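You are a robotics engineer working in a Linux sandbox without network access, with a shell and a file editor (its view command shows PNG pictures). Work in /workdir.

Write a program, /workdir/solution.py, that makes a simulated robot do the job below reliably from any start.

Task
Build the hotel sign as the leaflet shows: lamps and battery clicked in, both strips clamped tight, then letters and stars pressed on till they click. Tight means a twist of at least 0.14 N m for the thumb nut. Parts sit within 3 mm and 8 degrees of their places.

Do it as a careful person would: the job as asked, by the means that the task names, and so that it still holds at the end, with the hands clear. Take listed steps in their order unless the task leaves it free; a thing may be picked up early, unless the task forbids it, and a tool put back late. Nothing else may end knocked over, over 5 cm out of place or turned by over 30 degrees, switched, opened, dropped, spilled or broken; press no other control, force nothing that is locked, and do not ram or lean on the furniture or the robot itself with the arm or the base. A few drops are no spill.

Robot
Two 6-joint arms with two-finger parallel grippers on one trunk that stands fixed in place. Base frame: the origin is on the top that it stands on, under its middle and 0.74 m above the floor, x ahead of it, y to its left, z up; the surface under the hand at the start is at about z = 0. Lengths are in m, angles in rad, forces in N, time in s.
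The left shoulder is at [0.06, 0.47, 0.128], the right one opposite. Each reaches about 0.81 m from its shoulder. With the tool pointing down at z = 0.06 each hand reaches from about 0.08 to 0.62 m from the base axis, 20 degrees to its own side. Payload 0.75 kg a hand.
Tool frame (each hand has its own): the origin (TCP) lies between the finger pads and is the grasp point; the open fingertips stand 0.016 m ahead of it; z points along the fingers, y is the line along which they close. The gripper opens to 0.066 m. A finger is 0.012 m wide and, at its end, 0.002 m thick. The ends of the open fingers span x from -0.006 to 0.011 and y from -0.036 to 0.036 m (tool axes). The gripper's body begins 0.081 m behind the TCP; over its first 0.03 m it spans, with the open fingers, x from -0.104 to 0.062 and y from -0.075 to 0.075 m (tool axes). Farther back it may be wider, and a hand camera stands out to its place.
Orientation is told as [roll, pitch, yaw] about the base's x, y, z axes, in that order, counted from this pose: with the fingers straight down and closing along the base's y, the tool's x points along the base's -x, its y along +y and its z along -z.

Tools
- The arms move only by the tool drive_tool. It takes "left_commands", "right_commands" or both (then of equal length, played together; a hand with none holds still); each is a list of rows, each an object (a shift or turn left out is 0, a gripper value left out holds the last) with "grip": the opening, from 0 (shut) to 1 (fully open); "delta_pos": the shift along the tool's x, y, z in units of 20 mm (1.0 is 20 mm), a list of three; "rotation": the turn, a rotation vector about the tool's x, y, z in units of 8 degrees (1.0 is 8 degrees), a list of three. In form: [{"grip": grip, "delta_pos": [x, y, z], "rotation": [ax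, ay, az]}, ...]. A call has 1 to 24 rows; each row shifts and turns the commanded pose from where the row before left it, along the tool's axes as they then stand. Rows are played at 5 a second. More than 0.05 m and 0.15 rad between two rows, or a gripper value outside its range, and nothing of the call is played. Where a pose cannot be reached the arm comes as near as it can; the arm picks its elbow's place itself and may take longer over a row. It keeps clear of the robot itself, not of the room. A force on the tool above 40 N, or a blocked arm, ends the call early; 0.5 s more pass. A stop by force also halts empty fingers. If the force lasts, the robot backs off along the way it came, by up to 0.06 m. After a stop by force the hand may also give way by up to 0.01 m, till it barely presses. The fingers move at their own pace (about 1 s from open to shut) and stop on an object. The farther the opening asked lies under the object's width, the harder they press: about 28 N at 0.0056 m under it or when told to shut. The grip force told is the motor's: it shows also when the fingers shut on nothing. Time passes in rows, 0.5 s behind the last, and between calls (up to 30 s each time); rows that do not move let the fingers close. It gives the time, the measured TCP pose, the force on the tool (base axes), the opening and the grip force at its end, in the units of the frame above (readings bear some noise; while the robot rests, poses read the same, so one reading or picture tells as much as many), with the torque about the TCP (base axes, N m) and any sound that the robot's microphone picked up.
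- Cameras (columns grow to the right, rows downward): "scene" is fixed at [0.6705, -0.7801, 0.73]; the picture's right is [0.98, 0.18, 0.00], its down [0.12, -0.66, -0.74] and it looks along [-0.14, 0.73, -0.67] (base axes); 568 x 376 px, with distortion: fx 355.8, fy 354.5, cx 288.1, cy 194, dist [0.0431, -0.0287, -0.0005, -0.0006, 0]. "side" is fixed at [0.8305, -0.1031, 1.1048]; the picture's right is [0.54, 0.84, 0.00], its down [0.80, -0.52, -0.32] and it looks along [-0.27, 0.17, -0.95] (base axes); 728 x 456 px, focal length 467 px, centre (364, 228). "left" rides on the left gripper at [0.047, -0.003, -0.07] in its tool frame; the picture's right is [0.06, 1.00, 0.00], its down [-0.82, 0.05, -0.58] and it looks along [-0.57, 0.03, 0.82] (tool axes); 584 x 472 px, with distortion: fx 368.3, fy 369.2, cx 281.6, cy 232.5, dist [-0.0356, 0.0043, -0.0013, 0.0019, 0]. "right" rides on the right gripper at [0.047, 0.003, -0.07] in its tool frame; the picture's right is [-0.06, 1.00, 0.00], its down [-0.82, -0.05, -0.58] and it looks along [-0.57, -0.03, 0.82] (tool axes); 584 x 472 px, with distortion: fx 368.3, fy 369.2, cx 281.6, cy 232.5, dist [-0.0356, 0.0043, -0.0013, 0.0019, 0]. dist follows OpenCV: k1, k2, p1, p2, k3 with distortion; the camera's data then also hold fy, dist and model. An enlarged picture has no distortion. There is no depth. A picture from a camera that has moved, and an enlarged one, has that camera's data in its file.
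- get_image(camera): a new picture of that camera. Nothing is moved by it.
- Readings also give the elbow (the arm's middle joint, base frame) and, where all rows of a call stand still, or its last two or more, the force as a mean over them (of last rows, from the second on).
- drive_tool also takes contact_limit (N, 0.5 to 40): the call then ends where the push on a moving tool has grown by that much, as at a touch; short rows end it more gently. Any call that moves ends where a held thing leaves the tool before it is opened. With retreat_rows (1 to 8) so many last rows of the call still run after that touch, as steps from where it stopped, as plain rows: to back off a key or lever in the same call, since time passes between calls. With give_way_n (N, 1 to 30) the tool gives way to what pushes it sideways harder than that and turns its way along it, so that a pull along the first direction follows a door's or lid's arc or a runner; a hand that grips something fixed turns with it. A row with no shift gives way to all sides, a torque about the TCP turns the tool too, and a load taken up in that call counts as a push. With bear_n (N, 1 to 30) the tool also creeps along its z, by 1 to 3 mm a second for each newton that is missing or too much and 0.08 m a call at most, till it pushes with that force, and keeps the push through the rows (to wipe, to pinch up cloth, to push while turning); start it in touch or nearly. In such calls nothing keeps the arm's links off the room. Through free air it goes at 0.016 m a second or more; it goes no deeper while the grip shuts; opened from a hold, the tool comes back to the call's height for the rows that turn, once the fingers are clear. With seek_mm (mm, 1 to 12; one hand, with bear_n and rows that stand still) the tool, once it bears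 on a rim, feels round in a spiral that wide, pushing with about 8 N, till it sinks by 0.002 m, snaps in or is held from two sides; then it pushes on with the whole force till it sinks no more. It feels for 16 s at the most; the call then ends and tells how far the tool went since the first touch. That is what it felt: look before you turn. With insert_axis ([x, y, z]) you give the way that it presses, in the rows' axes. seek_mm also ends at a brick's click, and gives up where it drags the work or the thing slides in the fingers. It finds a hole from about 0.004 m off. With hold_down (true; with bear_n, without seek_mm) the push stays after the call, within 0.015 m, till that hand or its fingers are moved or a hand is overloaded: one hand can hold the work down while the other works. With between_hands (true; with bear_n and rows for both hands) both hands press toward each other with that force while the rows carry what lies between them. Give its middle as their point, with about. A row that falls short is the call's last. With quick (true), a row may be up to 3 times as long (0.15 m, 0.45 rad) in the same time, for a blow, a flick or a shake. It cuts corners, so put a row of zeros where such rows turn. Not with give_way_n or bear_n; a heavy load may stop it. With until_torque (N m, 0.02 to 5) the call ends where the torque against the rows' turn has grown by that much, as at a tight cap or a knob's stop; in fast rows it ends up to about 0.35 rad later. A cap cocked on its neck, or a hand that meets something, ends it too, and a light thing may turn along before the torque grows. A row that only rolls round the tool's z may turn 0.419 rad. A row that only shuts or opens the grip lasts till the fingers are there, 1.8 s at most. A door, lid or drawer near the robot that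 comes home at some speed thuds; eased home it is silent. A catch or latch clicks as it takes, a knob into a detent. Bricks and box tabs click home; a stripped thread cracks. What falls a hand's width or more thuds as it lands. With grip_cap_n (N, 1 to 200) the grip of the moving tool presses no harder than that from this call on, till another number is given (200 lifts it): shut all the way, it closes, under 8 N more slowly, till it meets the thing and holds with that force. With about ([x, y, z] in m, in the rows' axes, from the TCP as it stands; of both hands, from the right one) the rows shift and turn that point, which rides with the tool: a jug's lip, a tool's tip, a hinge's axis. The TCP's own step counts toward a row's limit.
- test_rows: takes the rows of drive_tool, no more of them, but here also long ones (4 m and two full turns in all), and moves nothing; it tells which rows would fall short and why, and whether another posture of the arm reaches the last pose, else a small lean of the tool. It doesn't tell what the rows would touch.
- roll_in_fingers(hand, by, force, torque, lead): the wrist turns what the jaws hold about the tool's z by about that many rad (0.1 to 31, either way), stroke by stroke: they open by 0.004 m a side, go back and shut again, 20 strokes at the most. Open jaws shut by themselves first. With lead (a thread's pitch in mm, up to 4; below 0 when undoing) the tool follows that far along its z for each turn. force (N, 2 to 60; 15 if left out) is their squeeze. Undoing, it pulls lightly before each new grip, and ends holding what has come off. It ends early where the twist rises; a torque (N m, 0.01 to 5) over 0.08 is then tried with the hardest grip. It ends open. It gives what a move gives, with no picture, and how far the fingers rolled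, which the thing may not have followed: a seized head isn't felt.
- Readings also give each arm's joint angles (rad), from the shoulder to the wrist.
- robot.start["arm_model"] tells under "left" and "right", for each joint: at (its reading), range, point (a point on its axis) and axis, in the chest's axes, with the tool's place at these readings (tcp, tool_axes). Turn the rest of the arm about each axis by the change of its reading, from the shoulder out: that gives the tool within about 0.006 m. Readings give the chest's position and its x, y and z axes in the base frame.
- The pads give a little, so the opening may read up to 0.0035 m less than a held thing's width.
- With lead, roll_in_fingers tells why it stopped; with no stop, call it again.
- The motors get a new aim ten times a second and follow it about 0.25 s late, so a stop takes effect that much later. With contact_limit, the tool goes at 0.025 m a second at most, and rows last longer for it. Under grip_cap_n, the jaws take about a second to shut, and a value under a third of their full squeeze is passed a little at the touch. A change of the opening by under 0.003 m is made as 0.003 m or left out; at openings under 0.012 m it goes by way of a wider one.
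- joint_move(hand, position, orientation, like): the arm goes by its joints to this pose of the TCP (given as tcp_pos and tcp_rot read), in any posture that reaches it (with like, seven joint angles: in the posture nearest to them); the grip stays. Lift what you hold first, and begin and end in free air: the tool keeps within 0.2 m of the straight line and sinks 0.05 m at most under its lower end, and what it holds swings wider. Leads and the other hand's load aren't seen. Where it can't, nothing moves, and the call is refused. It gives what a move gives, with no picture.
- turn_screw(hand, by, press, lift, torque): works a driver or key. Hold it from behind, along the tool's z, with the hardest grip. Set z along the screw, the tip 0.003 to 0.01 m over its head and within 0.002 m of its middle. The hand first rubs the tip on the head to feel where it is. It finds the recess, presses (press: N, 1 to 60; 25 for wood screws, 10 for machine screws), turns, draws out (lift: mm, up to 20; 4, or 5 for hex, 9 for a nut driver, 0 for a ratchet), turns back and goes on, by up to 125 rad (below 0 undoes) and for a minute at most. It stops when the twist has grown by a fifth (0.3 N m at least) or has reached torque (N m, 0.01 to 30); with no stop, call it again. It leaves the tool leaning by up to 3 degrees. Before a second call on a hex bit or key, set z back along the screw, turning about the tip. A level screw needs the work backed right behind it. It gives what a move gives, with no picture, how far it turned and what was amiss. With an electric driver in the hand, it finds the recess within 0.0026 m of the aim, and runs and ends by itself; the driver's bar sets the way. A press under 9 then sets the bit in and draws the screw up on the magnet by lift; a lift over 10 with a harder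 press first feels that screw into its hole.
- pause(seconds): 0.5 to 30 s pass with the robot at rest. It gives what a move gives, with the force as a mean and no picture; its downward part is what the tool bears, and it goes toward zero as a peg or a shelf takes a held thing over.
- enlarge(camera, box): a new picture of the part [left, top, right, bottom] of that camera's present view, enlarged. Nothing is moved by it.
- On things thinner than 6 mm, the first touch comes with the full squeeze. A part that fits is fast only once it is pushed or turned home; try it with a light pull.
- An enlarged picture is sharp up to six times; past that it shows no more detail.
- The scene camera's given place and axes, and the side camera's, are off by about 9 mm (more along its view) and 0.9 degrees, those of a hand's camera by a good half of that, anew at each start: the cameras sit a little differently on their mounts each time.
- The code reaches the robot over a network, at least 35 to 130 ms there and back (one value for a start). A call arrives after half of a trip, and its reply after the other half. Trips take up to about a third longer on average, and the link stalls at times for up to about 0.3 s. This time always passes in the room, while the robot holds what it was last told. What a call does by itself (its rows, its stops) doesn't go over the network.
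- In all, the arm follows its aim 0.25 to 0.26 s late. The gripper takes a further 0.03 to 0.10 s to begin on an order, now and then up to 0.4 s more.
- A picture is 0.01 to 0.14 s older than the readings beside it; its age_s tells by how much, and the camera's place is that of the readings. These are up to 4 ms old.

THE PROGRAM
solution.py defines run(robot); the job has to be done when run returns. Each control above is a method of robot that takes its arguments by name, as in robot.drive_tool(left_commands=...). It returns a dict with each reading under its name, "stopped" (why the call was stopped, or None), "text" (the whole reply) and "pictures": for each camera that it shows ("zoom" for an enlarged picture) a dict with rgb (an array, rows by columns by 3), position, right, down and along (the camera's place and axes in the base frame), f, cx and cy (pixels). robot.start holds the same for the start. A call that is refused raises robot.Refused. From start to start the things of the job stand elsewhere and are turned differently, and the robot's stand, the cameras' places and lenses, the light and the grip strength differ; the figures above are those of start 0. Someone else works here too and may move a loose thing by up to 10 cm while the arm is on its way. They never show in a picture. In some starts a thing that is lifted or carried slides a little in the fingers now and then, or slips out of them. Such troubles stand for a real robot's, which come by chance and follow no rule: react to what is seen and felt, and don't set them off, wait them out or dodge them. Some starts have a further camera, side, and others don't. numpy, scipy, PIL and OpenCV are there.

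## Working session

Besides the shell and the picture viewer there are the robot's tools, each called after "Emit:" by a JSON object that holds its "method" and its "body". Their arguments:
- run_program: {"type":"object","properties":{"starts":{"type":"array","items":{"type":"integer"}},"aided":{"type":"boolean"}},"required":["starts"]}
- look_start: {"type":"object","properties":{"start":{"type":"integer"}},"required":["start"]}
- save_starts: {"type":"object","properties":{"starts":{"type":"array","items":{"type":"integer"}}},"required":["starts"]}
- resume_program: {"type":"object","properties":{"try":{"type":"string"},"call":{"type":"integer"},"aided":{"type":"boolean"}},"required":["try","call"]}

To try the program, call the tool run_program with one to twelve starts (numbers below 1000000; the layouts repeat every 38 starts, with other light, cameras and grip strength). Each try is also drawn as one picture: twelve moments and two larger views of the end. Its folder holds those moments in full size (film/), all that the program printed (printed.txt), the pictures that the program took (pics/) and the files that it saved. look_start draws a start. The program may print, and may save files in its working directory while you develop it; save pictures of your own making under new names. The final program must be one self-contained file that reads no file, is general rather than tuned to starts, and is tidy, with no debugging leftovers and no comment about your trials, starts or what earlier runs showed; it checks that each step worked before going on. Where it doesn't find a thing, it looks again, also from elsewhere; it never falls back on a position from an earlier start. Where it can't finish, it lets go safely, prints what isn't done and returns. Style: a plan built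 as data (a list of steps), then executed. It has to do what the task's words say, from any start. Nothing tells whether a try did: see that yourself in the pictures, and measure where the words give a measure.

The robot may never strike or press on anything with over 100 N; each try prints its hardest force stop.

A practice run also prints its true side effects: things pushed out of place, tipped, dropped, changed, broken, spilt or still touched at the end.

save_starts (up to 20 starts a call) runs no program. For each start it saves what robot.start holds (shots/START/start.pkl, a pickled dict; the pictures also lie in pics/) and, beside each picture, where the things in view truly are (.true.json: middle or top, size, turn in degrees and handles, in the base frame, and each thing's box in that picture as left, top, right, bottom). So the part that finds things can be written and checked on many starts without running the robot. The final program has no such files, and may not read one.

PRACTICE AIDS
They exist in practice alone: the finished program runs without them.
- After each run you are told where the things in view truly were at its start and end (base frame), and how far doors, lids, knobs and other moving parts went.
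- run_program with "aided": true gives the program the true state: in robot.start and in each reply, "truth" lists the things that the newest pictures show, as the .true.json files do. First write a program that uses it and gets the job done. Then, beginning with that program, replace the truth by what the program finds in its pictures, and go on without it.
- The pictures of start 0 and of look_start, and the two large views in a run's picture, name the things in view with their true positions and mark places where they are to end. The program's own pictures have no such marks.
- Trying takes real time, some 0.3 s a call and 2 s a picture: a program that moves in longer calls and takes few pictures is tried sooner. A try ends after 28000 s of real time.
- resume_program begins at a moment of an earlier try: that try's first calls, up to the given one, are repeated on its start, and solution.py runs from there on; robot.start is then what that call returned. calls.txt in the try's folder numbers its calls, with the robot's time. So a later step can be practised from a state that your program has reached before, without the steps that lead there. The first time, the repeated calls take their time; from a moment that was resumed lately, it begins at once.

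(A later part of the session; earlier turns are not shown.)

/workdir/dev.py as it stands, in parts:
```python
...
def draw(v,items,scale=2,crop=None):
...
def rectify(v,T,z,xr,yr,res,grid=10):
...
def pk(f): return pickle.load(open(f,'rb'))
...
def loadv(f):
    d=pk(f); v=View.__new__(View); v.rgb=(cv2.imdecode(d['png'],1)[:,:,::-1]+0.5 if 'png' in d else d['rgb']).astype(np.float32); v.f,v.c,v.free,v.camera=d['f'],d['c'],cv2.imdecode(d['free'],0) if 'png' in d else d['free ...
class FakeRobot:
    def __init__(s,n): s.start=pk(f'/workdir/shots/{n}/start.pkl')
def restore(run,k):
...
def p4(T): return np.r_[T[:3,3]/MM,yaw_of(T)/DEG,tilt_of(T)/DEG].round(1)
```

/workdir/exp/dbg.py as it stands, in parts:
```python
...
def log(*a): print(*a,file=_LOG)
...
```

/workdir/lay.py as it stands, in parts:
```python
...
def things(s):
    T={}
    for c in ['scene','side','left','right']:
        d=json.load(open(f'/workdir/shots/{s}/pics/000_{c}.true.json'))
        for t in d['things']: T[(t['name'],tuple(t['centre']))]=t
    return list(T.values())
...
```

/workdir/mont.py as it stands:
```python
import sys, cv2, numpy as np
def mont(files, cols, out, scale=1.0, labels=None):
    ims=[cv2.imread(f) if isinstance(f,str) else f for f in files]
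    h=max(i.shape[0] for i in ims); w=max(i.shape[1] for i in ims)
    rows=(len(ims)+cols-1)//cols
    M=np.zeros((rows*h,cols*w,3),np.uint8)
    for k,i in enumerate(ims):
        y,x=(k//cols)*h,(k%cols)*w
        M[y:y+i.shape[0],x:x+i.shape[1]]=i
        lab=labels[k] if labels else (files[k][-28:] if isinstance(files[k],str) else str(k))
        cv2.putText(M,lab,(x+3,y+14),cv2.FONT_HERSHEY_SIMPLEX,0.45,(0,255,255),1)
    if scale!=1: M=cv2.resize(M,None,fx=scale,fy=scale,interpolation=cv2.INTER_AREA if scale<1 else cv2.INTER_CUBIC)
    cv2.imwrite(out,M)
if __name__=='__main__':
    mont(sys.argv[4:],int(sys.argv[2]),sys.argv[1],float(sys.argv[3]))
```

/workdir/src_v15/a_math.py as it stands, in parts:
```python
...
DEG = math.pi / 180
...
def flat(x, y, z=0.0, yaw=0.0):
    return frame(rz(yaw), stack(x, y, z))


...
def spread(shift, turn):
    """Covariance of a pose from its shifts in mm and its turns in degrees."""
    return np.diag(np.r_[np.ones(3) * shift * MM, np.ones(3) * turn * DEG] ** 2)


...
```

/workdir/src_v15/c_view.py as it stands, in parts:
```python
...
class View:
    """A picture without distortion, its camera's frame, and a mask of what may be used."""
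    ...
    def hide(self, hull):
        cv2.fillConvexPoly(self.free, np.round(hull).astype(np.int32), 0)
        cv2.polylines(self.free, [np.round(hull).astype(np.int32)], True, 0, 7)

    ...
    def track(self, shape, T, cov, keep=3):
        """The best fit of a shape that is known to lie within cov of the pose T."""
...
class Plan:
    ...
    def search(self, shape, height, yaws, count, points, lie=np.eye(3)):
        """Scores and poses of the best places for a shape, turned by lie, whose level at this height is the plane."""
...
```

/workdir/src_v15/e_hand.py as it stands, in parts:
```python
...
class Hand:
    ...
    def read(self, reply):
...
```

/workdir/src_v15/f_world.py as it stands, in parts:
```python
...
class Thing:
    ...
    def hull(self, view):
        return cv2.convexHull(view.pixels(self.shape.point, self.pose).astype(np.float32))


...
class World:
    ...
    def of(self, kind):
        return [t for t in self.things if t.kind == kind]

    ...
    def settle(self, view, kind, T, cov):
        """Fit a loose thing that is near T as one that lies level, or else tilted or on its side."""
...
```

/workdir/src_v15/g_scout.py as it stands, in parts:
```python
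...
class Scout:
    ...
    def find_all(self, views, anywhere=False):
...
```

View /workdir/tmp/o.png

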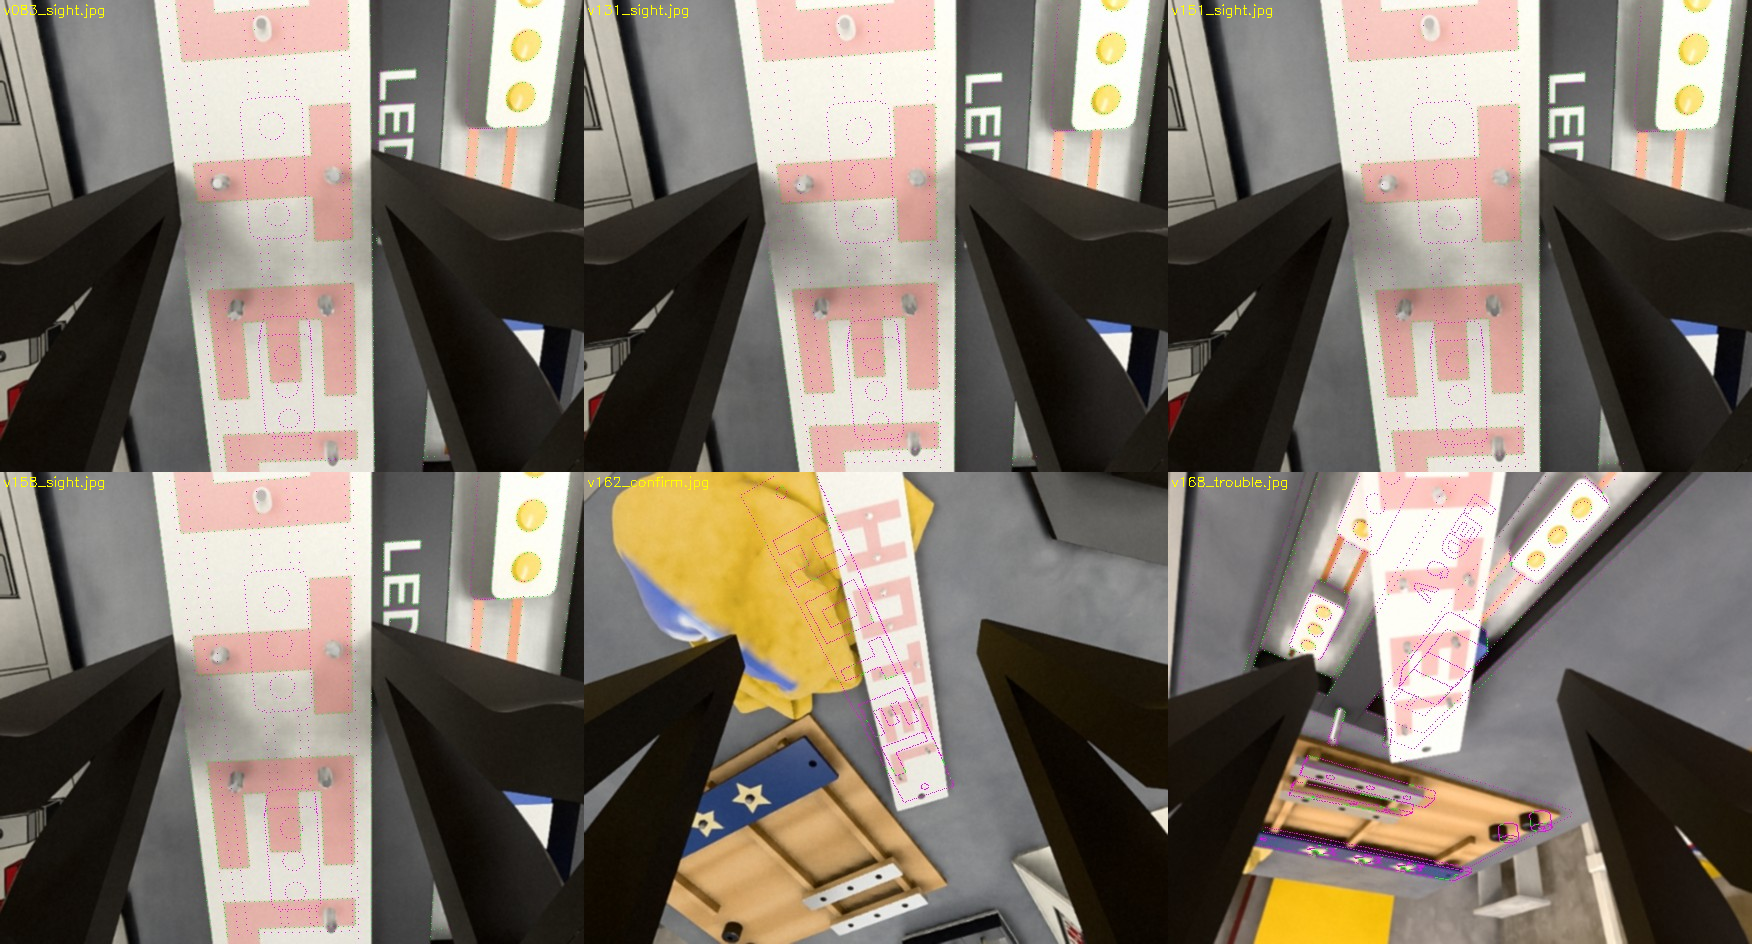

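```bash
cd /workdir && export PYTHONPATH=$PYTHONPATH:.:tmp && cat > tmp/u2.py <<'E'
import re,glob,sys
for f in sorted(glob.glob('runs/03[0-5]_start*/log.txt')):
    L=open(f).read().split('\n'); step=None; out={}
    for i,l in enumerate(L):
        if l.startswith('STEP'): step=int(l.split()[1])
        if step in (8,9):
            if ' sink #' in l and i+1<len(L) and 'sight' in L[i+1]:
                dq=re.search(r'dq \[(.*?)\]',l).group(1).split()
                if int(dq[1])<=0: continue
                rel=[float(x) for x in re.search(r'rel \[(.*?)\]',L[i+1]).group(1).split()]
                s='%.1f/%.1f'%(rel[2],rel[4])
                if ' glide' in L[i+2] and 'sight' in L[i+3]:
                    r2=[float(x) for x in re.search(r'rel \[(.*?)\]',L[i+3]).group(1).split()]
                    s+='>%.1f/%.1f'%(r2[2],r2[4])
                out.setdefault(step,[]).append(s)
            if 'TROUBLE' in l: out.setdefault(step,[]).append('!!')
    print(f.split('/')[1],' || '.join('  '.join(v) for v in out.values()))
E
python3 tmp/u2.py; sed -n 1,75p src/d_models.py
```

```text
030_start20 7.0/-0.2>7.8/-0.8  8.0/-1.1>7.5/0.2 || 5.3/-0.8>5.3/0.0
030_start23 7.7/0.3>5.4/-0.2 || 7.1/0.6>4.3/-0.3
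030_start24 8.0/-0.2>4.0/0.0 || 10.2/0.3>3.1/-0.3
030_start26 6.4/-0.4>6.4/0.0 || 6.6/-0.0>5.9/-0.1
030_start27 6.1/-0.3>6.4/-0.0 || 5.9/-1.3>5.0/0.1
030_start31 7.6/-0.9>3.9/-0.1 || 8.0/-1.3>4.1/-0.2
030_start33 5.5/-0.3>3.7/-0.2 || 3.2/-0.7>3.3/-0.2
031_start51 4.6/-1.3>3.1/-0.4 || 6.8/-0.6>1.7/-0.5
031_start52 !!  13.9/0.2  3.9/0.1>0.7/0.1 || 6.7/-0.3>3.1/-0.2
031_start59 !!  5.7/0.6>5.7/0.1 || 5.9/0.1>5.4/-0.3
031_start63 6.0/-0.1>5.8/-0.4 || !!  6.0/0.4>5.9/0.1
031_start66 6.7/-0.3>4.0/0.1 || 9.0/-1.2  8.6/-1.3  5.0/0.0>3.3/0.1
031_start67 9.8/-0.5>6.9/0.4 || 11.5/0.4  5.8/0.4>-0.2/0.0
031_start70 12.2/-0.0  5.9/1.1>6.0/-0.0 || 7.6/-0.0>3.0/-0.1
031_start72 7.8/-0.2>6.0/-0.3 || 11.1/0.2  6.0/0.4>3.8/0.1
032_start38 5.6/-0.7>4.9/-0.1 || 8.7/0.2>3.7/-0.2
032_start39 7.4/-0.0>4.1/0.0 || !!  6.4/1.8>5.3/1.6  3.1/-0.4>0.5/-0.5
032_start40 7.9/-0.4>7.7/0.1 || 11.4/-0.1  8.3/1.1>4.4/0.4
032_start67 10.2/-1.0  8.3/-0.5>7.1/-0.2 || 10.9/-0.7  6.8/-0.9>3.6/0.1
032_start70 8.6/0.5>6.9/-0.0 || 7.3/0.1>4.7/-0.0
032_start73 10.9/0.1  8.5/-0.7>4.3/-0.1 || 12.0/-0.2  9.0/-2.4  9.3/1.2  5.0/-1.7>3.9/0.1
032_start74 9.2/0.1>7.0/0.1 || 6.7/0.5>5.0/-0.1
032_start75 3.4/0.4>1.4/0.3 || 6.9/0.3>7.5/0.1

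# ---------------------------------------------------------------- the kit (mm; z = 0 is a thing's underside)

FLOOR, RIM, STRIP, BAR = 6.2, 22, 5, 8
ROW, END = 35, 131
LAMP_PLACES = ((-76, -ROW), (0, -ROW), (76, -ROW), (-30, ROW))
BATTERY_PLACE = (62, ROW)
LETTER_X = dict(zip("HOTEL", (-92, -46, 0, 46, 92)))
STAR_X = (-60, 0, 60)
BORNE = {"letter strip": list(LETTER_X.items()), "star strip": [("star", x) for x in STAR_X]}
OUTLINES = {
    "H": [(-17, -20), (-7, -20), (-7, -4.5), (7, -4.5), (7, -20), (17, -20),
          (17, 20), (7, 20), (7, 4.5), (-7, 4.5), (-7, 20), (-17, 20)],
    "O": box(-17, 17, -20, 20, 6),
    "T": [(-5, -20), (5, -20), (5, 10), (17, 10), (17, 20), (-17, 20), (-17, 10), (-5, 10)],
    "E": [(-17, -20), (17, -20), (17, -11), (-7, -11), (-7, -4.5), (12, -4.5),
          (12, 4.5), (-7, 4.5), (-7, 11), (17, 11), (17, 20), (-17, 20)],
    "L": [(-17, -20), (17, -20), (17, -10), (-7, -10), (-7, 20), (-17, 20)],
}
SOCKETS = {
    **dict.fromkeys(("lamp", "H", "O"), ((-12, 0), (12, 0))), "battery": ((-19, 0), (19, 0)), "star": ((0, 0),),
    "T": ((0, 15), (0, -13)), "E": ((-12, 12), (-12, -12)), "L": ((-12, 12), (9, -15)),
}
O_HOLE = box(-7, 7, -11, 11)[::-1]
LETTERING = (
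    [(-25.7, -5), (-18, -5), (-18, -3), (-23.1, -3), (-23.1, 5), (-25.7, 5)],
    [(-17.2, -5), (-9, -5), (-9, -3), (-14.7, -3), (-14.7, -0.8), (-9.5, -0.8), (-9.5, 1), (-14.7, 1),
     (-14.7, 3), (-9.1, 3), (-9.1, 5), (-17.2, 5)],
    [(-8, -5), (-3, -5), (-0.3, -3.7), (1, -1.2), (1, 1.2), (-0.3, 3.7), (-3, 5), (-8, 5)],
    [(-5.5, 3), (-3.2, 2.9), (-1.7, 1.2), (-1.7, -1.2), (-3.2, -2.9), (-5.5, -3)],
    [(9, -5.2), (11.5, -4.3), (12.6, -1.8), (11.6, 0.9), (8, 1.8), (12, 2.8), (9.3, 5.1), (6.4, 3.8),
     (5.2, 0), (6.3, -4)],
    [(20, -5), (22.7, -5), (26.1, 5), (23.6, 5), (21.4, -2.6), (19.1, 5), (16.6, 5)],
)


def socketed(s, kind):
    """Add to a shape the holes in the underside of a part."""
    for x, y in SOCKETS[kind]:
        for a, b, out in s.sides(ring(x, y, 4.3, 5) if kind == "star" else ring(x, y, 2.4)):
            s.edge((*a, 0), (*b, 0), -UP, out, DARK, printed=True, step=0.8)
    return s


def case_shape():
    s = Shape(3).prism(box(-142, 142, -61, 61), 6, RIM, DARK, crease=0.2, foot=0.5, weight=0.4)
    for side in (-1, 1):
        channel = box(-121, 121, ROW * side - 22, ROW * side + 22)
        s.prism(channel[::-1], FLOOR, RIM, DARK, crease=0.3, foot=0).mark(channel, FLOOR, LIGHT)
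        for y in (ROW * side - 6, ROW * side + 6):
            s.mark(box(-118, 118, y - 1.5, y + 1.5), FLOOR, ORANGE)
    for (x, y), half in [(p, 12) for p in LAMP_PLACES] + [(BATTERY_PLACE, 19)]:
        for k in (-half, half):
            s.prism(ring(x + k, y, 2.5, 10), FLOOR, FLOOR + 6, DARK, crease=0, step=1)
    for outline in LETTERING:
        s.mark(outline, RIM, LIGHT, step=1)
    for x in (-END, END):
        s.prism(ring(x, 0, 2.9, 10), RIM, 46.5, LIGHT, step=1.5)
        for y in (-ROW, ROW):
            s.prism(ring(x, y, 2.5, 10), RIM, 35, ANY, weight=0.5, step=1.5)
    return s


def letter_shape(letter):
    """The glossy sides mirror what a letter stands on, so its top edges count most."""
    s = Shape(1.2, bevel=0.24 * (letter != "O"))
    for outline in [OUTLINES[letter]] + [O_HOLE] * (letter == "O"):
        s.prism(outline, 0, 14, RED, crease=1, foot=0.45)
    return socketed(s, letter)


def lamp_shape(colour):
    s = Shape(1.2).prism(box(-21, 21, -9, 9, 3), 0, 12.7, colour)
    for x in (-13, 0, 13):
        s.prism(ring(x, 0, 3.8, 16), 12.7, 13.3, YELLOW, crease=0)Traceback (most recent call last):
  File "/workdir/tmp/u2.py", line 5, in <module>
    if l.startswith('STEP'): step=int(l.split()[1])
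                                  ~~~^^^^^^^^^^^^^^
ValueError: invalid literal for int() with base 10: 'lamp'
```

```bash
cd /workdir && export PYTHONPATH=$PYTHONPATH:.:tmp && cat > tmp/u3.py <<'E'
from dev import *
ims=[]
for n in range(38):
    st=pk(f'shots/{n}/start.pkl'); v=View(st['pictures']['scene'])
    im=rectify(v,np.eye(4),0,(100,800),(-750,750),3.4,0)
    def px(x,y): return (int((x-100)/3.4),int((750-y)/3.4))
    cv2.rectangle(im,px(300,420),px(620,-420),(0,255,0),1)
    cv2.putText(im,str(n),(3,14),0,0.5,(0,0,255),2)
    ims.append(im)
ims+= [ims[0]*0]*2
cv2.imwrite('tmp/o.png',np.vstack([np.hstack(ims[i:i+10]) for i in range(0,40,10)]))
E
python3 tmp/u3.py
```

```text
(no output)
```

View /workdir/tmp/o.png

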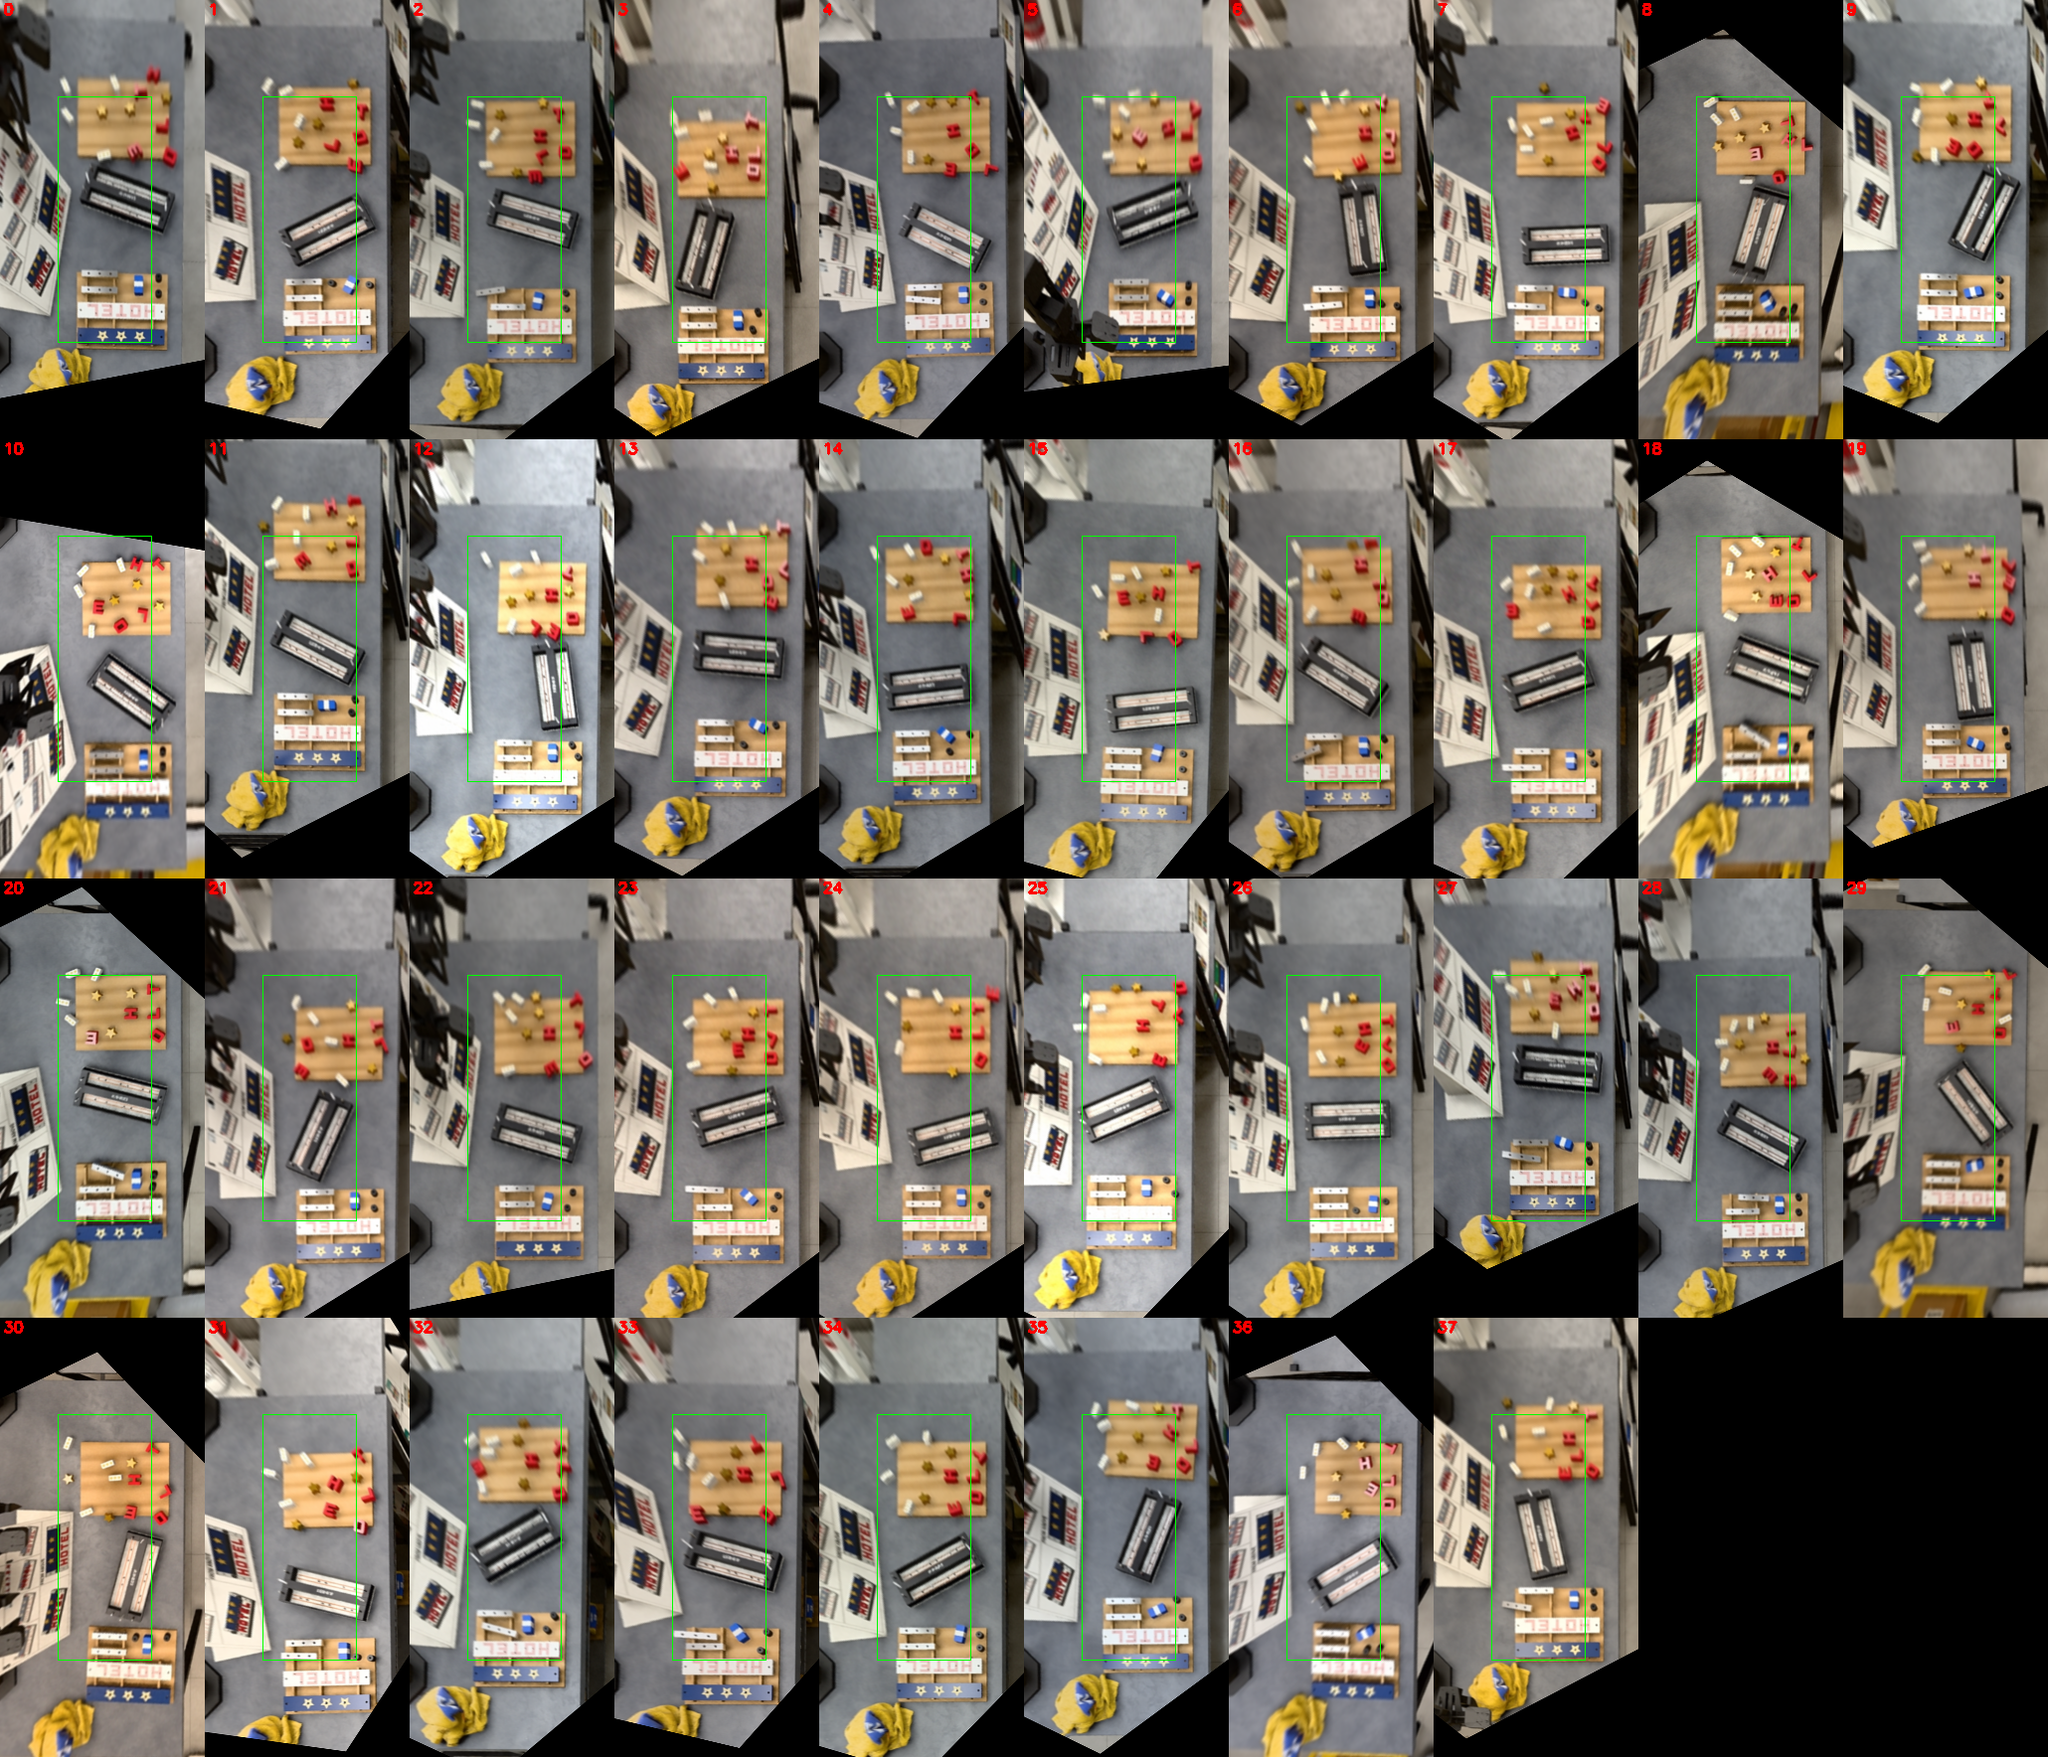

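```bash
cd /workdir && export PYTHONPATH=$PYTHONPATH:.:tmp && sed -n 76,170p src/d_models.py; cat src/c_view.py; cat tmp/t40.py
```

```text
    return socketed(s, "lamp")


def battery_shape():
    s = Shape(1.2).prism(box(-28, 28, -14, 14, 3), 0, 15, (-0.55, 0, 0.85))
    for row in s.rows:
        row[12:15] *= abs(row[0]) > 8.2 * MM
    for k in (-1, 1):
        s.edge((8.2 * k, -14, 15), (8.2 * k, 14, 15), UP, (-k, 0, 0), BLUE, printed=True)
    return socketed(s, "battery")


def bar_shape(colour, hole):
    s = Shape(1.5).prism(box(-10, 10, -58, 58), 0, BAR, colour)
    for y in (-ROW, 0, ROW):
        s.mark(ring(0, y, 3.5, 16), BAR, hole)
    return s


def printed(s, kind, x, z):
    """Add to a shape the print that shows where a letter or a star goes."""
    if kind == "star":
        return s.mark(ring(x, 0, 19.8, 10, 9.8), z, (0.8, 0.5, -0.3), step=1.2)
    for outline in (O_HOLE, box(-17, 17, -20, 20)) if kind == "O" else (OUTLINES[kind],):
        s.mark(np.array(outline) + (x, 0), z, PINK, step=1.5)
    return s


def strip_shape(kind, colour, hole):
    s = Shape(2).prism(box(-141, 141, -25, 25), 0, STRIP, colour)
    for x in (-END, END):
        s.mark(ring(x, 0, 3.4, 16), STRIP, hole)
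    for part, x in BORNE[kind]:
        printed(s, part, x, STRIP)
    return s


def board_shape(rails=()):
    s = Shape(5).prism(box(-150, 150, -125, 125), 0, 6, (0.8, 0.1, -0.9), crease=0, foot=0.3)
    for x, y in rails:
        s.solid(box(x - 5, x + 5, -120, y), 16)
    return s


def leaflet_shape():
    """The card in its own plane: its rim and its two large pictures of the sign."""
    s, middle, scale = Shape(3).solid(box(0, 1, 0, 1), 0), np.array([101.4, 46.4]), 0.568
    s.mark(box(-210, 210, 0, 297), 0, LIGHT, step=6).mark(box(33, 168.7, 40.4, 78.8), 0, DARK)
    s.mark([(-161, 62), (-47, 41.7), (-35.5, 62.5), (-153, 82.2)], 0, DARK)
    s.edge((-174.4, 38.4, 0), (-44.5, 13.4, 0), UP, (-0.19, -0.98, 0), DARK, printed=True)
    for letter, x in LETTER_X.items():
        s.mark(middle + scale * (np.array(OUTLINES[letter]) + (x, -ROW)), 0, (0, -0.7, -0.7), weight=0.3)
    for x in STAR_X:
        s.mark(middle + scale * ring(x, ROW, 20, 10, 10), 0, ORANGE, weight=0.3)
    return s


def finger_shape(opening):
    """The edges of the two fingers in the tool's frame; the opening is in mm."""
    s = Shape(1).solid(box(0, 1, 0, 1), -1000)
    for k in (-1, 1):
        front, back, heel, ridge = ((x, k * (opening / 2 + y), z) for x, y, z in FINGER)
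        s.edge(front, back, -UP, (0, -k, 0), DARK, printed=True, step=0.7)
        s.edge(back, heel, -UP, (0, -k, 0), DARK, printed=True)
        s.edge(front, ridge, -UP, (1, 0, 0), DARK, printed=True)
    return s.done()


RAILED = ("letter strip", "star strip", "bar")
ON_TRAY = RAILED + ("battery", "nut")
TRAY = board_shape(((-110, 120), (-25, 120), (100, 20))).done()
FINGER = ((9.2, 0, 15.5), (-1.1, 0, 15.5), (-15, 3.65, -25), (15.1, 14.1, -15))
TIP = np.array([4.0, 0, 15.5]) * MM
SHAPES = {
    "case": case_shape().done(),
    "leaflet": leaflet_shape().done(),
    "board": board_shape().done(),
    "lamp": lamp_shape(WHITE).done(),
    "battery": battery_shape().done(),
    "letter strip": strip_shape("letter strip", WHITE, DARK).done(),
    "star strip": strip_shape("star strip", BLUE, ANY).done(),
    "bar": bar_shape(WHITE, DARK).done(),
    "nut": Shape(1).prism(ring(0, 0, 10.9, 24), 0, 14, DARK).mark(ring(0, 0, 3.5, 16), 14, ANY).done(),
    "star": socketed(Shape(1.2, bevel=0.14).prism(ring(0, 0, 19, 10, 9.5), 0, 12, ANY, crease=1), "star").done(),
    **{letter: letter_shape(letter).done() for letter in OUTLINES},
}
PRINTS = {kind: printed(Shape(1).solid(box(0, 1, 0, 1), 0), kind, 0, 0).done() for kind in (*OUTLINES, "star")}

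# How each of the small parts is turned upside down with its outline staying the same, or nearly.
FLIPS = {kind: frame(DOWN, UP * SHAPES[kind].top) for kind in (*SOCKETS, "nut")}
FLIPS["E"] = flat(0, 0, 0, math.pi) @ FLIPS["E"]
FLIPS["L"] = flat(3 * MM, -3 * MM, 0, -math.pi / 2) @ FLIPS["L"]

# Bars and lamps are bright while they lie, but may look dark under the gripper.
HANDLED = {**SHAPES, "bar": bar_shape(ANY, ANY).done(), "lamp": lamp_shape(ANY).done()}

# ---------------------------------------------------------------- pictures

PLAY = np.diag([0.4 * MM, 0.4 * MM, 0.16 * DEG]) ** 2


class Fit:
    """A pose found in a picture, its covariance, the share of the thing's edges that were in
    view, and the share of these that were found (support). Evidence also grows with their number."""

    def __init__(self, pose, cov, support=0.0, share=0.0, edges=0.0):
        self.pose, self.cov, self.support, self.share, self.edges = pose, cov, support, share, edges
        self.evidence = edges * (support - 0.35)


class View:
    """A picture without distortion, its camera's frame, and a mask of what may be used."""

    def __init__(self, picture, camera=None):
        rgb = np.ascontiguousarray(picture["rgb"])
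        self.f = np.array([picture["f"], picture.get("fy", picture["f"])])
        self.c = np.array([picture["cx"], picture["cy"]])
        self.size = np.array(rgb.shape[1::-1])
        self.free = np.ones(rgb.shape[:2], np.uint8)
        if np.any(picture.get("dist", 0)):
            K = np.array([[self.f[0], 0, self.c[0]], [0, self.f[1], self.c[1]], [0, 0, 1]])
            maps = cv2.initUndistortRectifyMap(K, np.array(picture["dist"], float), None, K,
                                               tuple(self.size), cv2.CV_32FC1)
            rgb = cv2.remap(rgb, *maps, cv2.INTER_CUBIC, borderMode=cv2.BORDER_REPLICATE)
            self.free = cv2.remap(self.free, *maps, cv2.INTER_NEAREST)
        self.free = cv2.erode(self.free, np.ones((5, 5)), borderValue=0)
        self.rgb = cv2.GaussianBlur(rgb.astype(np.float32), (0, 0), 0.7)
        self.camera, self.plans, self.seeming = self.told(picture) if camera is None else camera, {}, []

    @staticmethod
    def told(picture):
        u, _, v = np.linalg.svd(np.c_[picture["right"], picture["down"], picture["along"]])
        return frame(u @ v, picture["position"])

    def pixels(self, P, T=np.eye(4)):
        C = apply(inv(self.camera) @ T, P)
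        return C[..., :2] / np.maximum(C[..., 2:], 0.004) * self.f + self.c

    def plan(self, z, area, cell):
        if (z, cell) not in self.plans:
            self.plans[z, cell] = Plan(self, flat(0, 0, z), area, cell)
        return self.plans[z, cell]

    def looks_down_on(self, point):
        return unit(point - self.camera[:3, 3])[2] < -0.55

    def sample(self, uv, image=None):
        image = self.rgb if image is None else image
        uv = np.asarray(uv, np.float32)
        out = cv2.remap(image, uv.reshape(len(uv), -1, 2), None, cv2.INTER_LINEAR, borderMode=cv2.BORDER_REPLICATE)
        return out.reshape(uv.shape[:-1] + image.shape[2:])

    def hide(self, hull):
        cv2.fillConvexPoly(self.free, np.round(hull).astype(np.int32), 0)
        cv2.polylines(self.free, [np.round(hull).astype(np.int32)], True, 0, 7)

    def usable(self, uv):
        ij = np.clip(np.round(uv).astype(int), 0, self.size - 1)
        return self.free[ij[..., 1], ij[..., 0]] > 0

    def edges(self, shape, T):
        """The edge points of a shape at pose T that show: group, pixel, inward normal,
        expected colour change, weight, and how a change of pose moves each along its normal."""
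        M = inv(self.camera) @ T
        index, colour, weight = shape.seen_from(inv(M)[:3, 3])
        C = apply(M, shape.point[index])
        uv = self.pixels(shape.point[index], T)
        keep = (C[:, 2] > 0.02) & self.usable(uv)
        index, colour, weight, C, uv = index[keep], colour[keep], weight[keep], C[keep], uv[keep]
        P = shape.point[index]
        plane = unit(np.cross(C, shape.along[index] @ M[:3, :3].T))
        outward = np.where(shape.printed[index, None], 0, shape.face[index]) + shape.other[index]
        plane *= -np.sign((plane * (outward @ M[:3, :3].T)).sum(1, keepdims=True) + 1e-12)
        normal = unit(plane[:, :2] / self.f)
        slope = normal * self.f
        pull = np.c_[slope, -(slope * C[:, :2]).sum(1) / C[:, 2]] / C[:, 2:] @ M[:3, :3]
        return shape.group[index], uv, normal, colour, weight, np.c_[pull, np.cross(P, pull)]

    def response(self, uv, normal, colour, reach):
        """Strength of the expected edge at whole pixels up to reach along each normal."""
        steps = np.arange(-reach - 1, reach + 2)[None, :, None] * normal[:, None] + uv[:, None]
        aside = normal[:, None, ::-1] * [1, -1]
        profile = sum(self.sample(steps + k * aside) for k in (-1.2, 0, 1.2)) / 3
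        change = (profile[:, 2:] - profile[:, :-2]) / 2
        signed = (change * colour[:, None]).sum(2)
        strength = np.where(colour.any(1)[:, None], signed, 0.75 * np.linalg.norm(change, axis=2))
        return np.maximum(strength, 0) * self.usable(steps[:, 1:-1])

    def match(self, uv, normal, colour, reach):
        """Distance along each normal to the likeliest edge, and how clear that edge is (0 to 1)."""
        r = self.response(uv, normal, colour, math.ceil(reach) + 1)
        left, mid, right = r[:, :-2], r[:, 1:-1], r[:, 2:]
        where = np.arange(mid.shape[1]) - mid.shape[1] // 2
        where = where + np.clip(0.5 * (right - left) / np.maximum(2 * mid - left - right, 1e-6), -0.5, 0.5)
        merit = (mid >= left) * (mid >= right) * np.sqrt(mid) * np.exp(-0.9 * (where / reach) ** 2)
        best = (np.arange(len(r)), merit.argmax(1))
        return where[best], np.clip((mid[best] - 1.5) / 6, 0, 1) * (merit[best] > 0)

    def fit(self, shape, T, cov, reaches=(6, 4, 3, 2, 2), mean=None):
        """Refine the pose T of a shape by its edges; mean and cov tell what is known beforehand."""
        mean = T if mean is None else mean
        prior, play = np.linalg.inv(block_diag(cov, PLAY, PLAY)), np.zeros(6)
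        for reach in reaches:
            group, uv, normal, colour, weight, J = self.edges(shape, T)
            if len(uv) < 12:
                return Fit(T, cov)
            J = np.hstack([J] + [J[:, [0, 1, 5]] * (group == k)[:, None] for k in (-1, 1)])
            gap, clear = self.match(uv + normal * (J[:, 6:] @ play)[:, None], normal, colour, reach)
            away, d = np.r_[offset(mean, T), play], np.zeros(12)
            for width in np.geomspace(reach, max(0.3 * reach, 0.6), 4):
                w = weight * clear / (1 + ((gap - J @ d) / width) ** 2) ** 2
                info = J.T @ (J * w[:, None]) + prior
                d = np.linalg.solve(info, J.T @ (w * gap) - prior @ away)
            T, play = T @ nudge(d[:6]), play + d[6:]
            found = clear * np.exp(-0.5 * (gap - J @ d) ** 2)
        whole = shape.seen_from(apply(inv(T), self.camera[:3, 3]))[2].sum()
        edges = weight.sum()
        return Fit(T, np.linalg.inv(info)[:6, :6], weight @ found / edges, edges / max(whole, 1), edges)

    def slide(self, shape, T, cov, tries=3000, keep=1):
        """The poses among many drawn from cov whose edges agree best with the picture."""
        _, uv, normal, colour, weight, J = self.edges(shape, T)
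        if len(uv) < 12:
            return [T]
        pick = np.linspace(0, len(uv) - 1, min(len(uv), 400)).astype(int)
        uv, normal, colour, weight, J = uv[pick], normal[pick], colour[pick], weight[pick], J[pick]
        root = np.linalg.cholesky(cov)
        moves = (J @ root).astype(np.float32)
        scale = float(np.median(np.linalg.norm(moves, axis=1)))
        reach = int(np.clip(3.5 * scale, 6, 70))
        table = np.minimum(self.response(uv, normal, colour, reach), 14) * weight[:, None]
        table = np.pad(table, ((0, 0), (1, 1))).astype(np.float32)
        rows, chance = np.arange(len(uv)) * table.shape[1], np.random.default_rng(1)
        pool, size = np.zeros((1, 6), np.float32), 1.2
        while True:
            blur = max(0.8, 0.22 * size * scale)
            soft = cv2.GaussianBlur(table, (2 * int(3 * blur) + 1, 1), blur) * math.sqrt(blur)
            drawn = pool[chance.integers(len(pool), size=tries)] + size * chance.standard_normal((tries, 6), np.float32)
            drawn = np.vstack([pool, drawn])
            cells = np.clip(np.rint(drawn @ moves.T).astype(np.int32) + reach + 1, 0, 2 * reach + 2)
            score = soft.ravel()[cells + rows].mean(1) - 0.01 * (drawn ** 2).sum(1)
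            order, chosen = np.argsort(-score)[:300], []
            for k in order:
                if all(np.abs(moves @ (drawn[k] - c)).max() > 2 * blur + 1 for c in chosen):
                    chosen.append(drawn[k])
                    if len(chosen) == 8:
                        break
            pool, size, tries = np.array(chosen), size * 0.4, 1500
            if blur <= 0.8:
                return [T @ nudge(root @ c) for c in pool[:keep]]

    def track(self, shape, T, cov, keep=3):
        """The best fit of a shape that is known to lie within cov of the pose T."""
        fits = [self.fit(shape, start, cov, (4, 3, 2, 2), T) for start in self.slide(shape, T, cov, keep=keep)]
        fits.append(self.fit(shape, T, cov))
        prior, most = np.linalg.inv(cov), max(1, *(fit.edges for fit in fits))

        def merit(fit):
            away = offset(T, fit.pose)
            return fit.evidence / most - 0.003 * away @ prior @ away

        if shape.high[0] > 0.1:
            best = max(fits, key=merit).pose
            fits += [self.fit(shape, best @ flat(x * MM, 0), cov, (3, 2, 2), T) for x in (-3, 3)]
        return max(fits, key=merit)


class Plan:
    """A picture as seen square onto a plane, for finding outlines that lie in or near that plane."""

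    LEVELS, PAD = 5, 60

    def __init__(self, view, plane, area, cell):
        coarse = stack(*every(np.arange(area[0], area[1], 0.01), np.arange(area[2], area[3], 0.01)), 0.0)
        seen = coarse[view.usable(view.pixels(coarse, plane))]
        self.plane, self.cell, self.maps, self.empty = plane, cell, {}, len(seen) < 20
        if not self.empty:
            self.corner = seen.min(0) - (0.01, 0.01, 0)
            xs, ys = (np.arange(self.corner[k], seen[:, k].max() + 0.01, cell) for k in (0, 1))
            uv = view.pixels(stack(xs[None], ys[:, None], 0.0), plane)
            seen = view.usable(uv)
            size = np.median(np.linalg.norm(np.diff(uv, axis=0), axis=2)[seen[1:]])
            image = view.sample(uv, cv2.GaussianBlur(view.rgb, (0, 0), 0.35 * size))
            inner = cv2.erode(seen.astype(np.float32), np.ones((3, 3)))[..., None]
            self.slopes = [cv2.Sobel(image, cv2.CV_32F, 1 - k, k, scale=0.125) * inner for k in (0, 1)]

    def strengths(self, colour):
        """How clear an edge is near each cell, for 24 directions of its inward normal."""
        if colour not in self.maps:
            self.maps[colour] = []
            if any(colour):
                gx, gy = (cv2.transform(g, np.float32([colour])) for g in self.slopes)
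            else:
                xx, xy, yy = (0.56 * (self.slopes[i] * self.slopes[j]).sum(2) for i, j in ((0, 0), (0, 1), (1, 1)))
            for angle in np.arange(24) * TURN / 24:
                c, s = math.cos(angle), math.sin(angle)
                if any(colour):
                    across, along = c * gx + s * gy, np.abs(c * gy - s * gx)
                else:
                    square = c * c * xx + 2 * c * s * xy + s * s * yy
                    across, along = np.sqrt(np.abs(square)), np.sqrt(np.abs(xx + yy - square))
                clear = np.sqrt(np.clip((across - 1.2 * along - 2) / 20, 0, 1))
                clear = cv2.convertScaleAbs(clear + cv2.dilate(clear, np.ones((3, 3))), alpha=self.LEVELS / 2)
                self.maps[colour].append(np.pad(clear, self.PAD))
        return self.maps[colour]

    def search(self, shape, height, yaws, count, points, lie=np.eye(3)):
        """Scores and poses of the best places for a shape, turned by lie, whose level at this height is the plane."""
        if self.empty:
            return []
        P, face, other = shape.point @ lie.T, shape.face @ lie.T, shape.other @ lie.T
        across = np.cross(shape.along @ lie.T, UP)
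        across *= -np.sign((across * (other + face * ~shape.printed[:, None])).sum(1, keepdims=True))
        shows = (face[:, 2] > 0.1) ^ ((other[:, 2] > 0.1) & ~shape.printed)
        total = np.cumsum(shape.weight * shows * np.linalg.norm(across, axis=1))
        index = np.searchsorted(total, (np.arange(points) + 0.5) / points * total[-1])
        size, whole = self.slopes[0].shape[:2], points * self.LEVELS
        self.maps = {colour: self.strengths(colour) for colour in set(map(tuple, shape.colour[index]))}
        maps = [self.maps[tuple(colour)] for colour in shape.colour[index]]
        middle = np.r_[(P.min(0) + P.max(0))[:2] / 2, height]
        best, turned = np.zeros(size, np.min_scalar_type(whole)), np.zeros(size, np.float32)
        for yaw in yaws:
            cells = np.rint((P[index] - middle) @ rz(yaw).T / self.cell).astype(int)
            inward = across[index] @ rz(yaw).T
            sectors = np.rint(np.arctan2(inward[:, 1], inward[:, 0]) / TURN * 24).astype(int) % 24
            score = np.zeros_like(best)
            for (j, i, _), sector, strength in zip(cells.clip(-self.PAD, self.PAD) + self.PAD, sectors, maps):
                score += strength[sector][i:i + size[0], j:j + size[1]]
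            turned[score > best] = yaw
            best = np.maximum(best, score)
        best = cv2.GaussianBlur(best.astype(np.float32), (3, 3), 0.4) / whole
        peaks = np.argwhere(best >= np.maximum(cv2.dilate(best, np.ones((9, 9))), 0.1))
        peaks = sorted(map(tuple, peaks), key=lambda k: -best[k])[:count]
        corner, body = self.plane @ frame(p=self.corner), frame(lie, -middle)
        return [(best[i, j], corner @ flat(j * self.cell, i * self.cell, 0, float(turned[i, j])) @ body)
                for i, j in peaks]
from dev import *
def get(run,n):
    v,P=loadv(glob.glob('runs/%s/v%03d_*.pkl'%(run,n))[0]); w=World(); w.things=[Thing('case',P[-1])]; w.build(v.built); return v,P,w
if __name__=='__main__':
    v,P,w=get('031_start70',159); print([(k,p4(T)) for k,T in v.built])
    v.hide(Thing('bar',P[0]).hull(v))
    a=draw(v,[(w.things[0].shape,P[1]),(HANDLED['bar'],P[0])],2)
    v,P,w=get('031_start70',150)
    b=draw(v,[(w.things[0].shape,P[0])],2)
    cv2.imwrite('tmp/o.png',np.hstack([a[:700,300:],b[:700,:900]]))
```

```bash
cd /workdir && export PYTHONPATH=$PYTHONPATH:.:tmp && cat > tmp/u4.py <<'E'
from dev import *
ims=[]
for n in (168,169,170,171,172,173,174):
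    b=restore('035_start49',8); w=b.world
    v,P=loadv(glob.glob('runs/035_start49/v%03d_*.pkl'%n)[0])
    case=b.case; case.pose=flat(0.4217,0.0464,0,-92.9*DEG)
    old=w.of('letter strip')[0]; w.things.remove(old)
    t0=time.time()
    if n==168:
        f=w.settle(v,'letter strip',flat(0.419,0.033,0.022,-64*DEG),spread((4, 4, 2.5), (0.5, 0.5, 2))); print('verify',f.support,f.share,p4(f.pose))
    b.find_all([v],True)
    s=w.of('letter strip')
    print(n,[p4(t.pose) for t in s],round(time.time()-t0,1))
    f0=v.track(case.shape,case.pose,spread((5, 5, 1), (0.3, 0.3, 5)))
    items=[(t.shape,t.pose) for t in s]
    im=draw(v,items,1)
    for t in s: v.hide(t.hull(v))
    f=v.track(case.shape,case.pose,spread((5, 5, 1), (0.3, 0.3, 5)))
    print('   case',round(f0.support,2),round(f.support,2),round(f.share,2),p4(f.pose))
    ims.append(im)
cv2.imwrite('tmp/o.png',np.vstack([np.hstack(ims[:3]),np.hstack(ims[3:6])]))
E
python3 -u tmp/u4.py
```

```text
verify 0.19224759104019915 0.6303270564915758 [416.5  34.1  25.5 -58.7   1.2]
168 [array([412.6,  33.4,  28.4, -64.3,  15.5])] 5.1
   case 0.39 0.72 0.31 [416.1  42.8  -0.3 -93.3   0.2]
169 [array([413.3,  32.6,  28.5, -64.4,  15.1])] 4.1
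   case 0.43 0.75 0.47 [416.8  41.8  -0.  -93.5   0.3]
170 [array([414.3,  33. ,  28.8, -64.3,  15. ])] 3.6
   case 0.42 0.76 0.44 [418.   42.4   0.2 -93.3   0.2]
171 [array([413.5,  32. ,  29.1, -64.5,  14.6])] 3.1
   case 0.38 0.72 0.39 [417.1  41.    0.6 -93.5   0.3]
172 [array([415.4,  28.8,  26.1, -64.9,  17.1])] 2.9
   case 0.48 0.79 0.51 [418.7  37.6  -3.4 -93.9   1.5]
173 [array([415.7,  30.2,  26.4, -65.1,  17.1])] 4.6
   case 0.49 0.76 0.54 [419.1  38.9  -3.  -94.1   1.6]
174 [array([411.8,  33.9,  29.2, -63.7,  16.8])] 3.4
   case 0.47 0.82 0.48 [414.6  42.8   0.4 -92.9   0.8]
```

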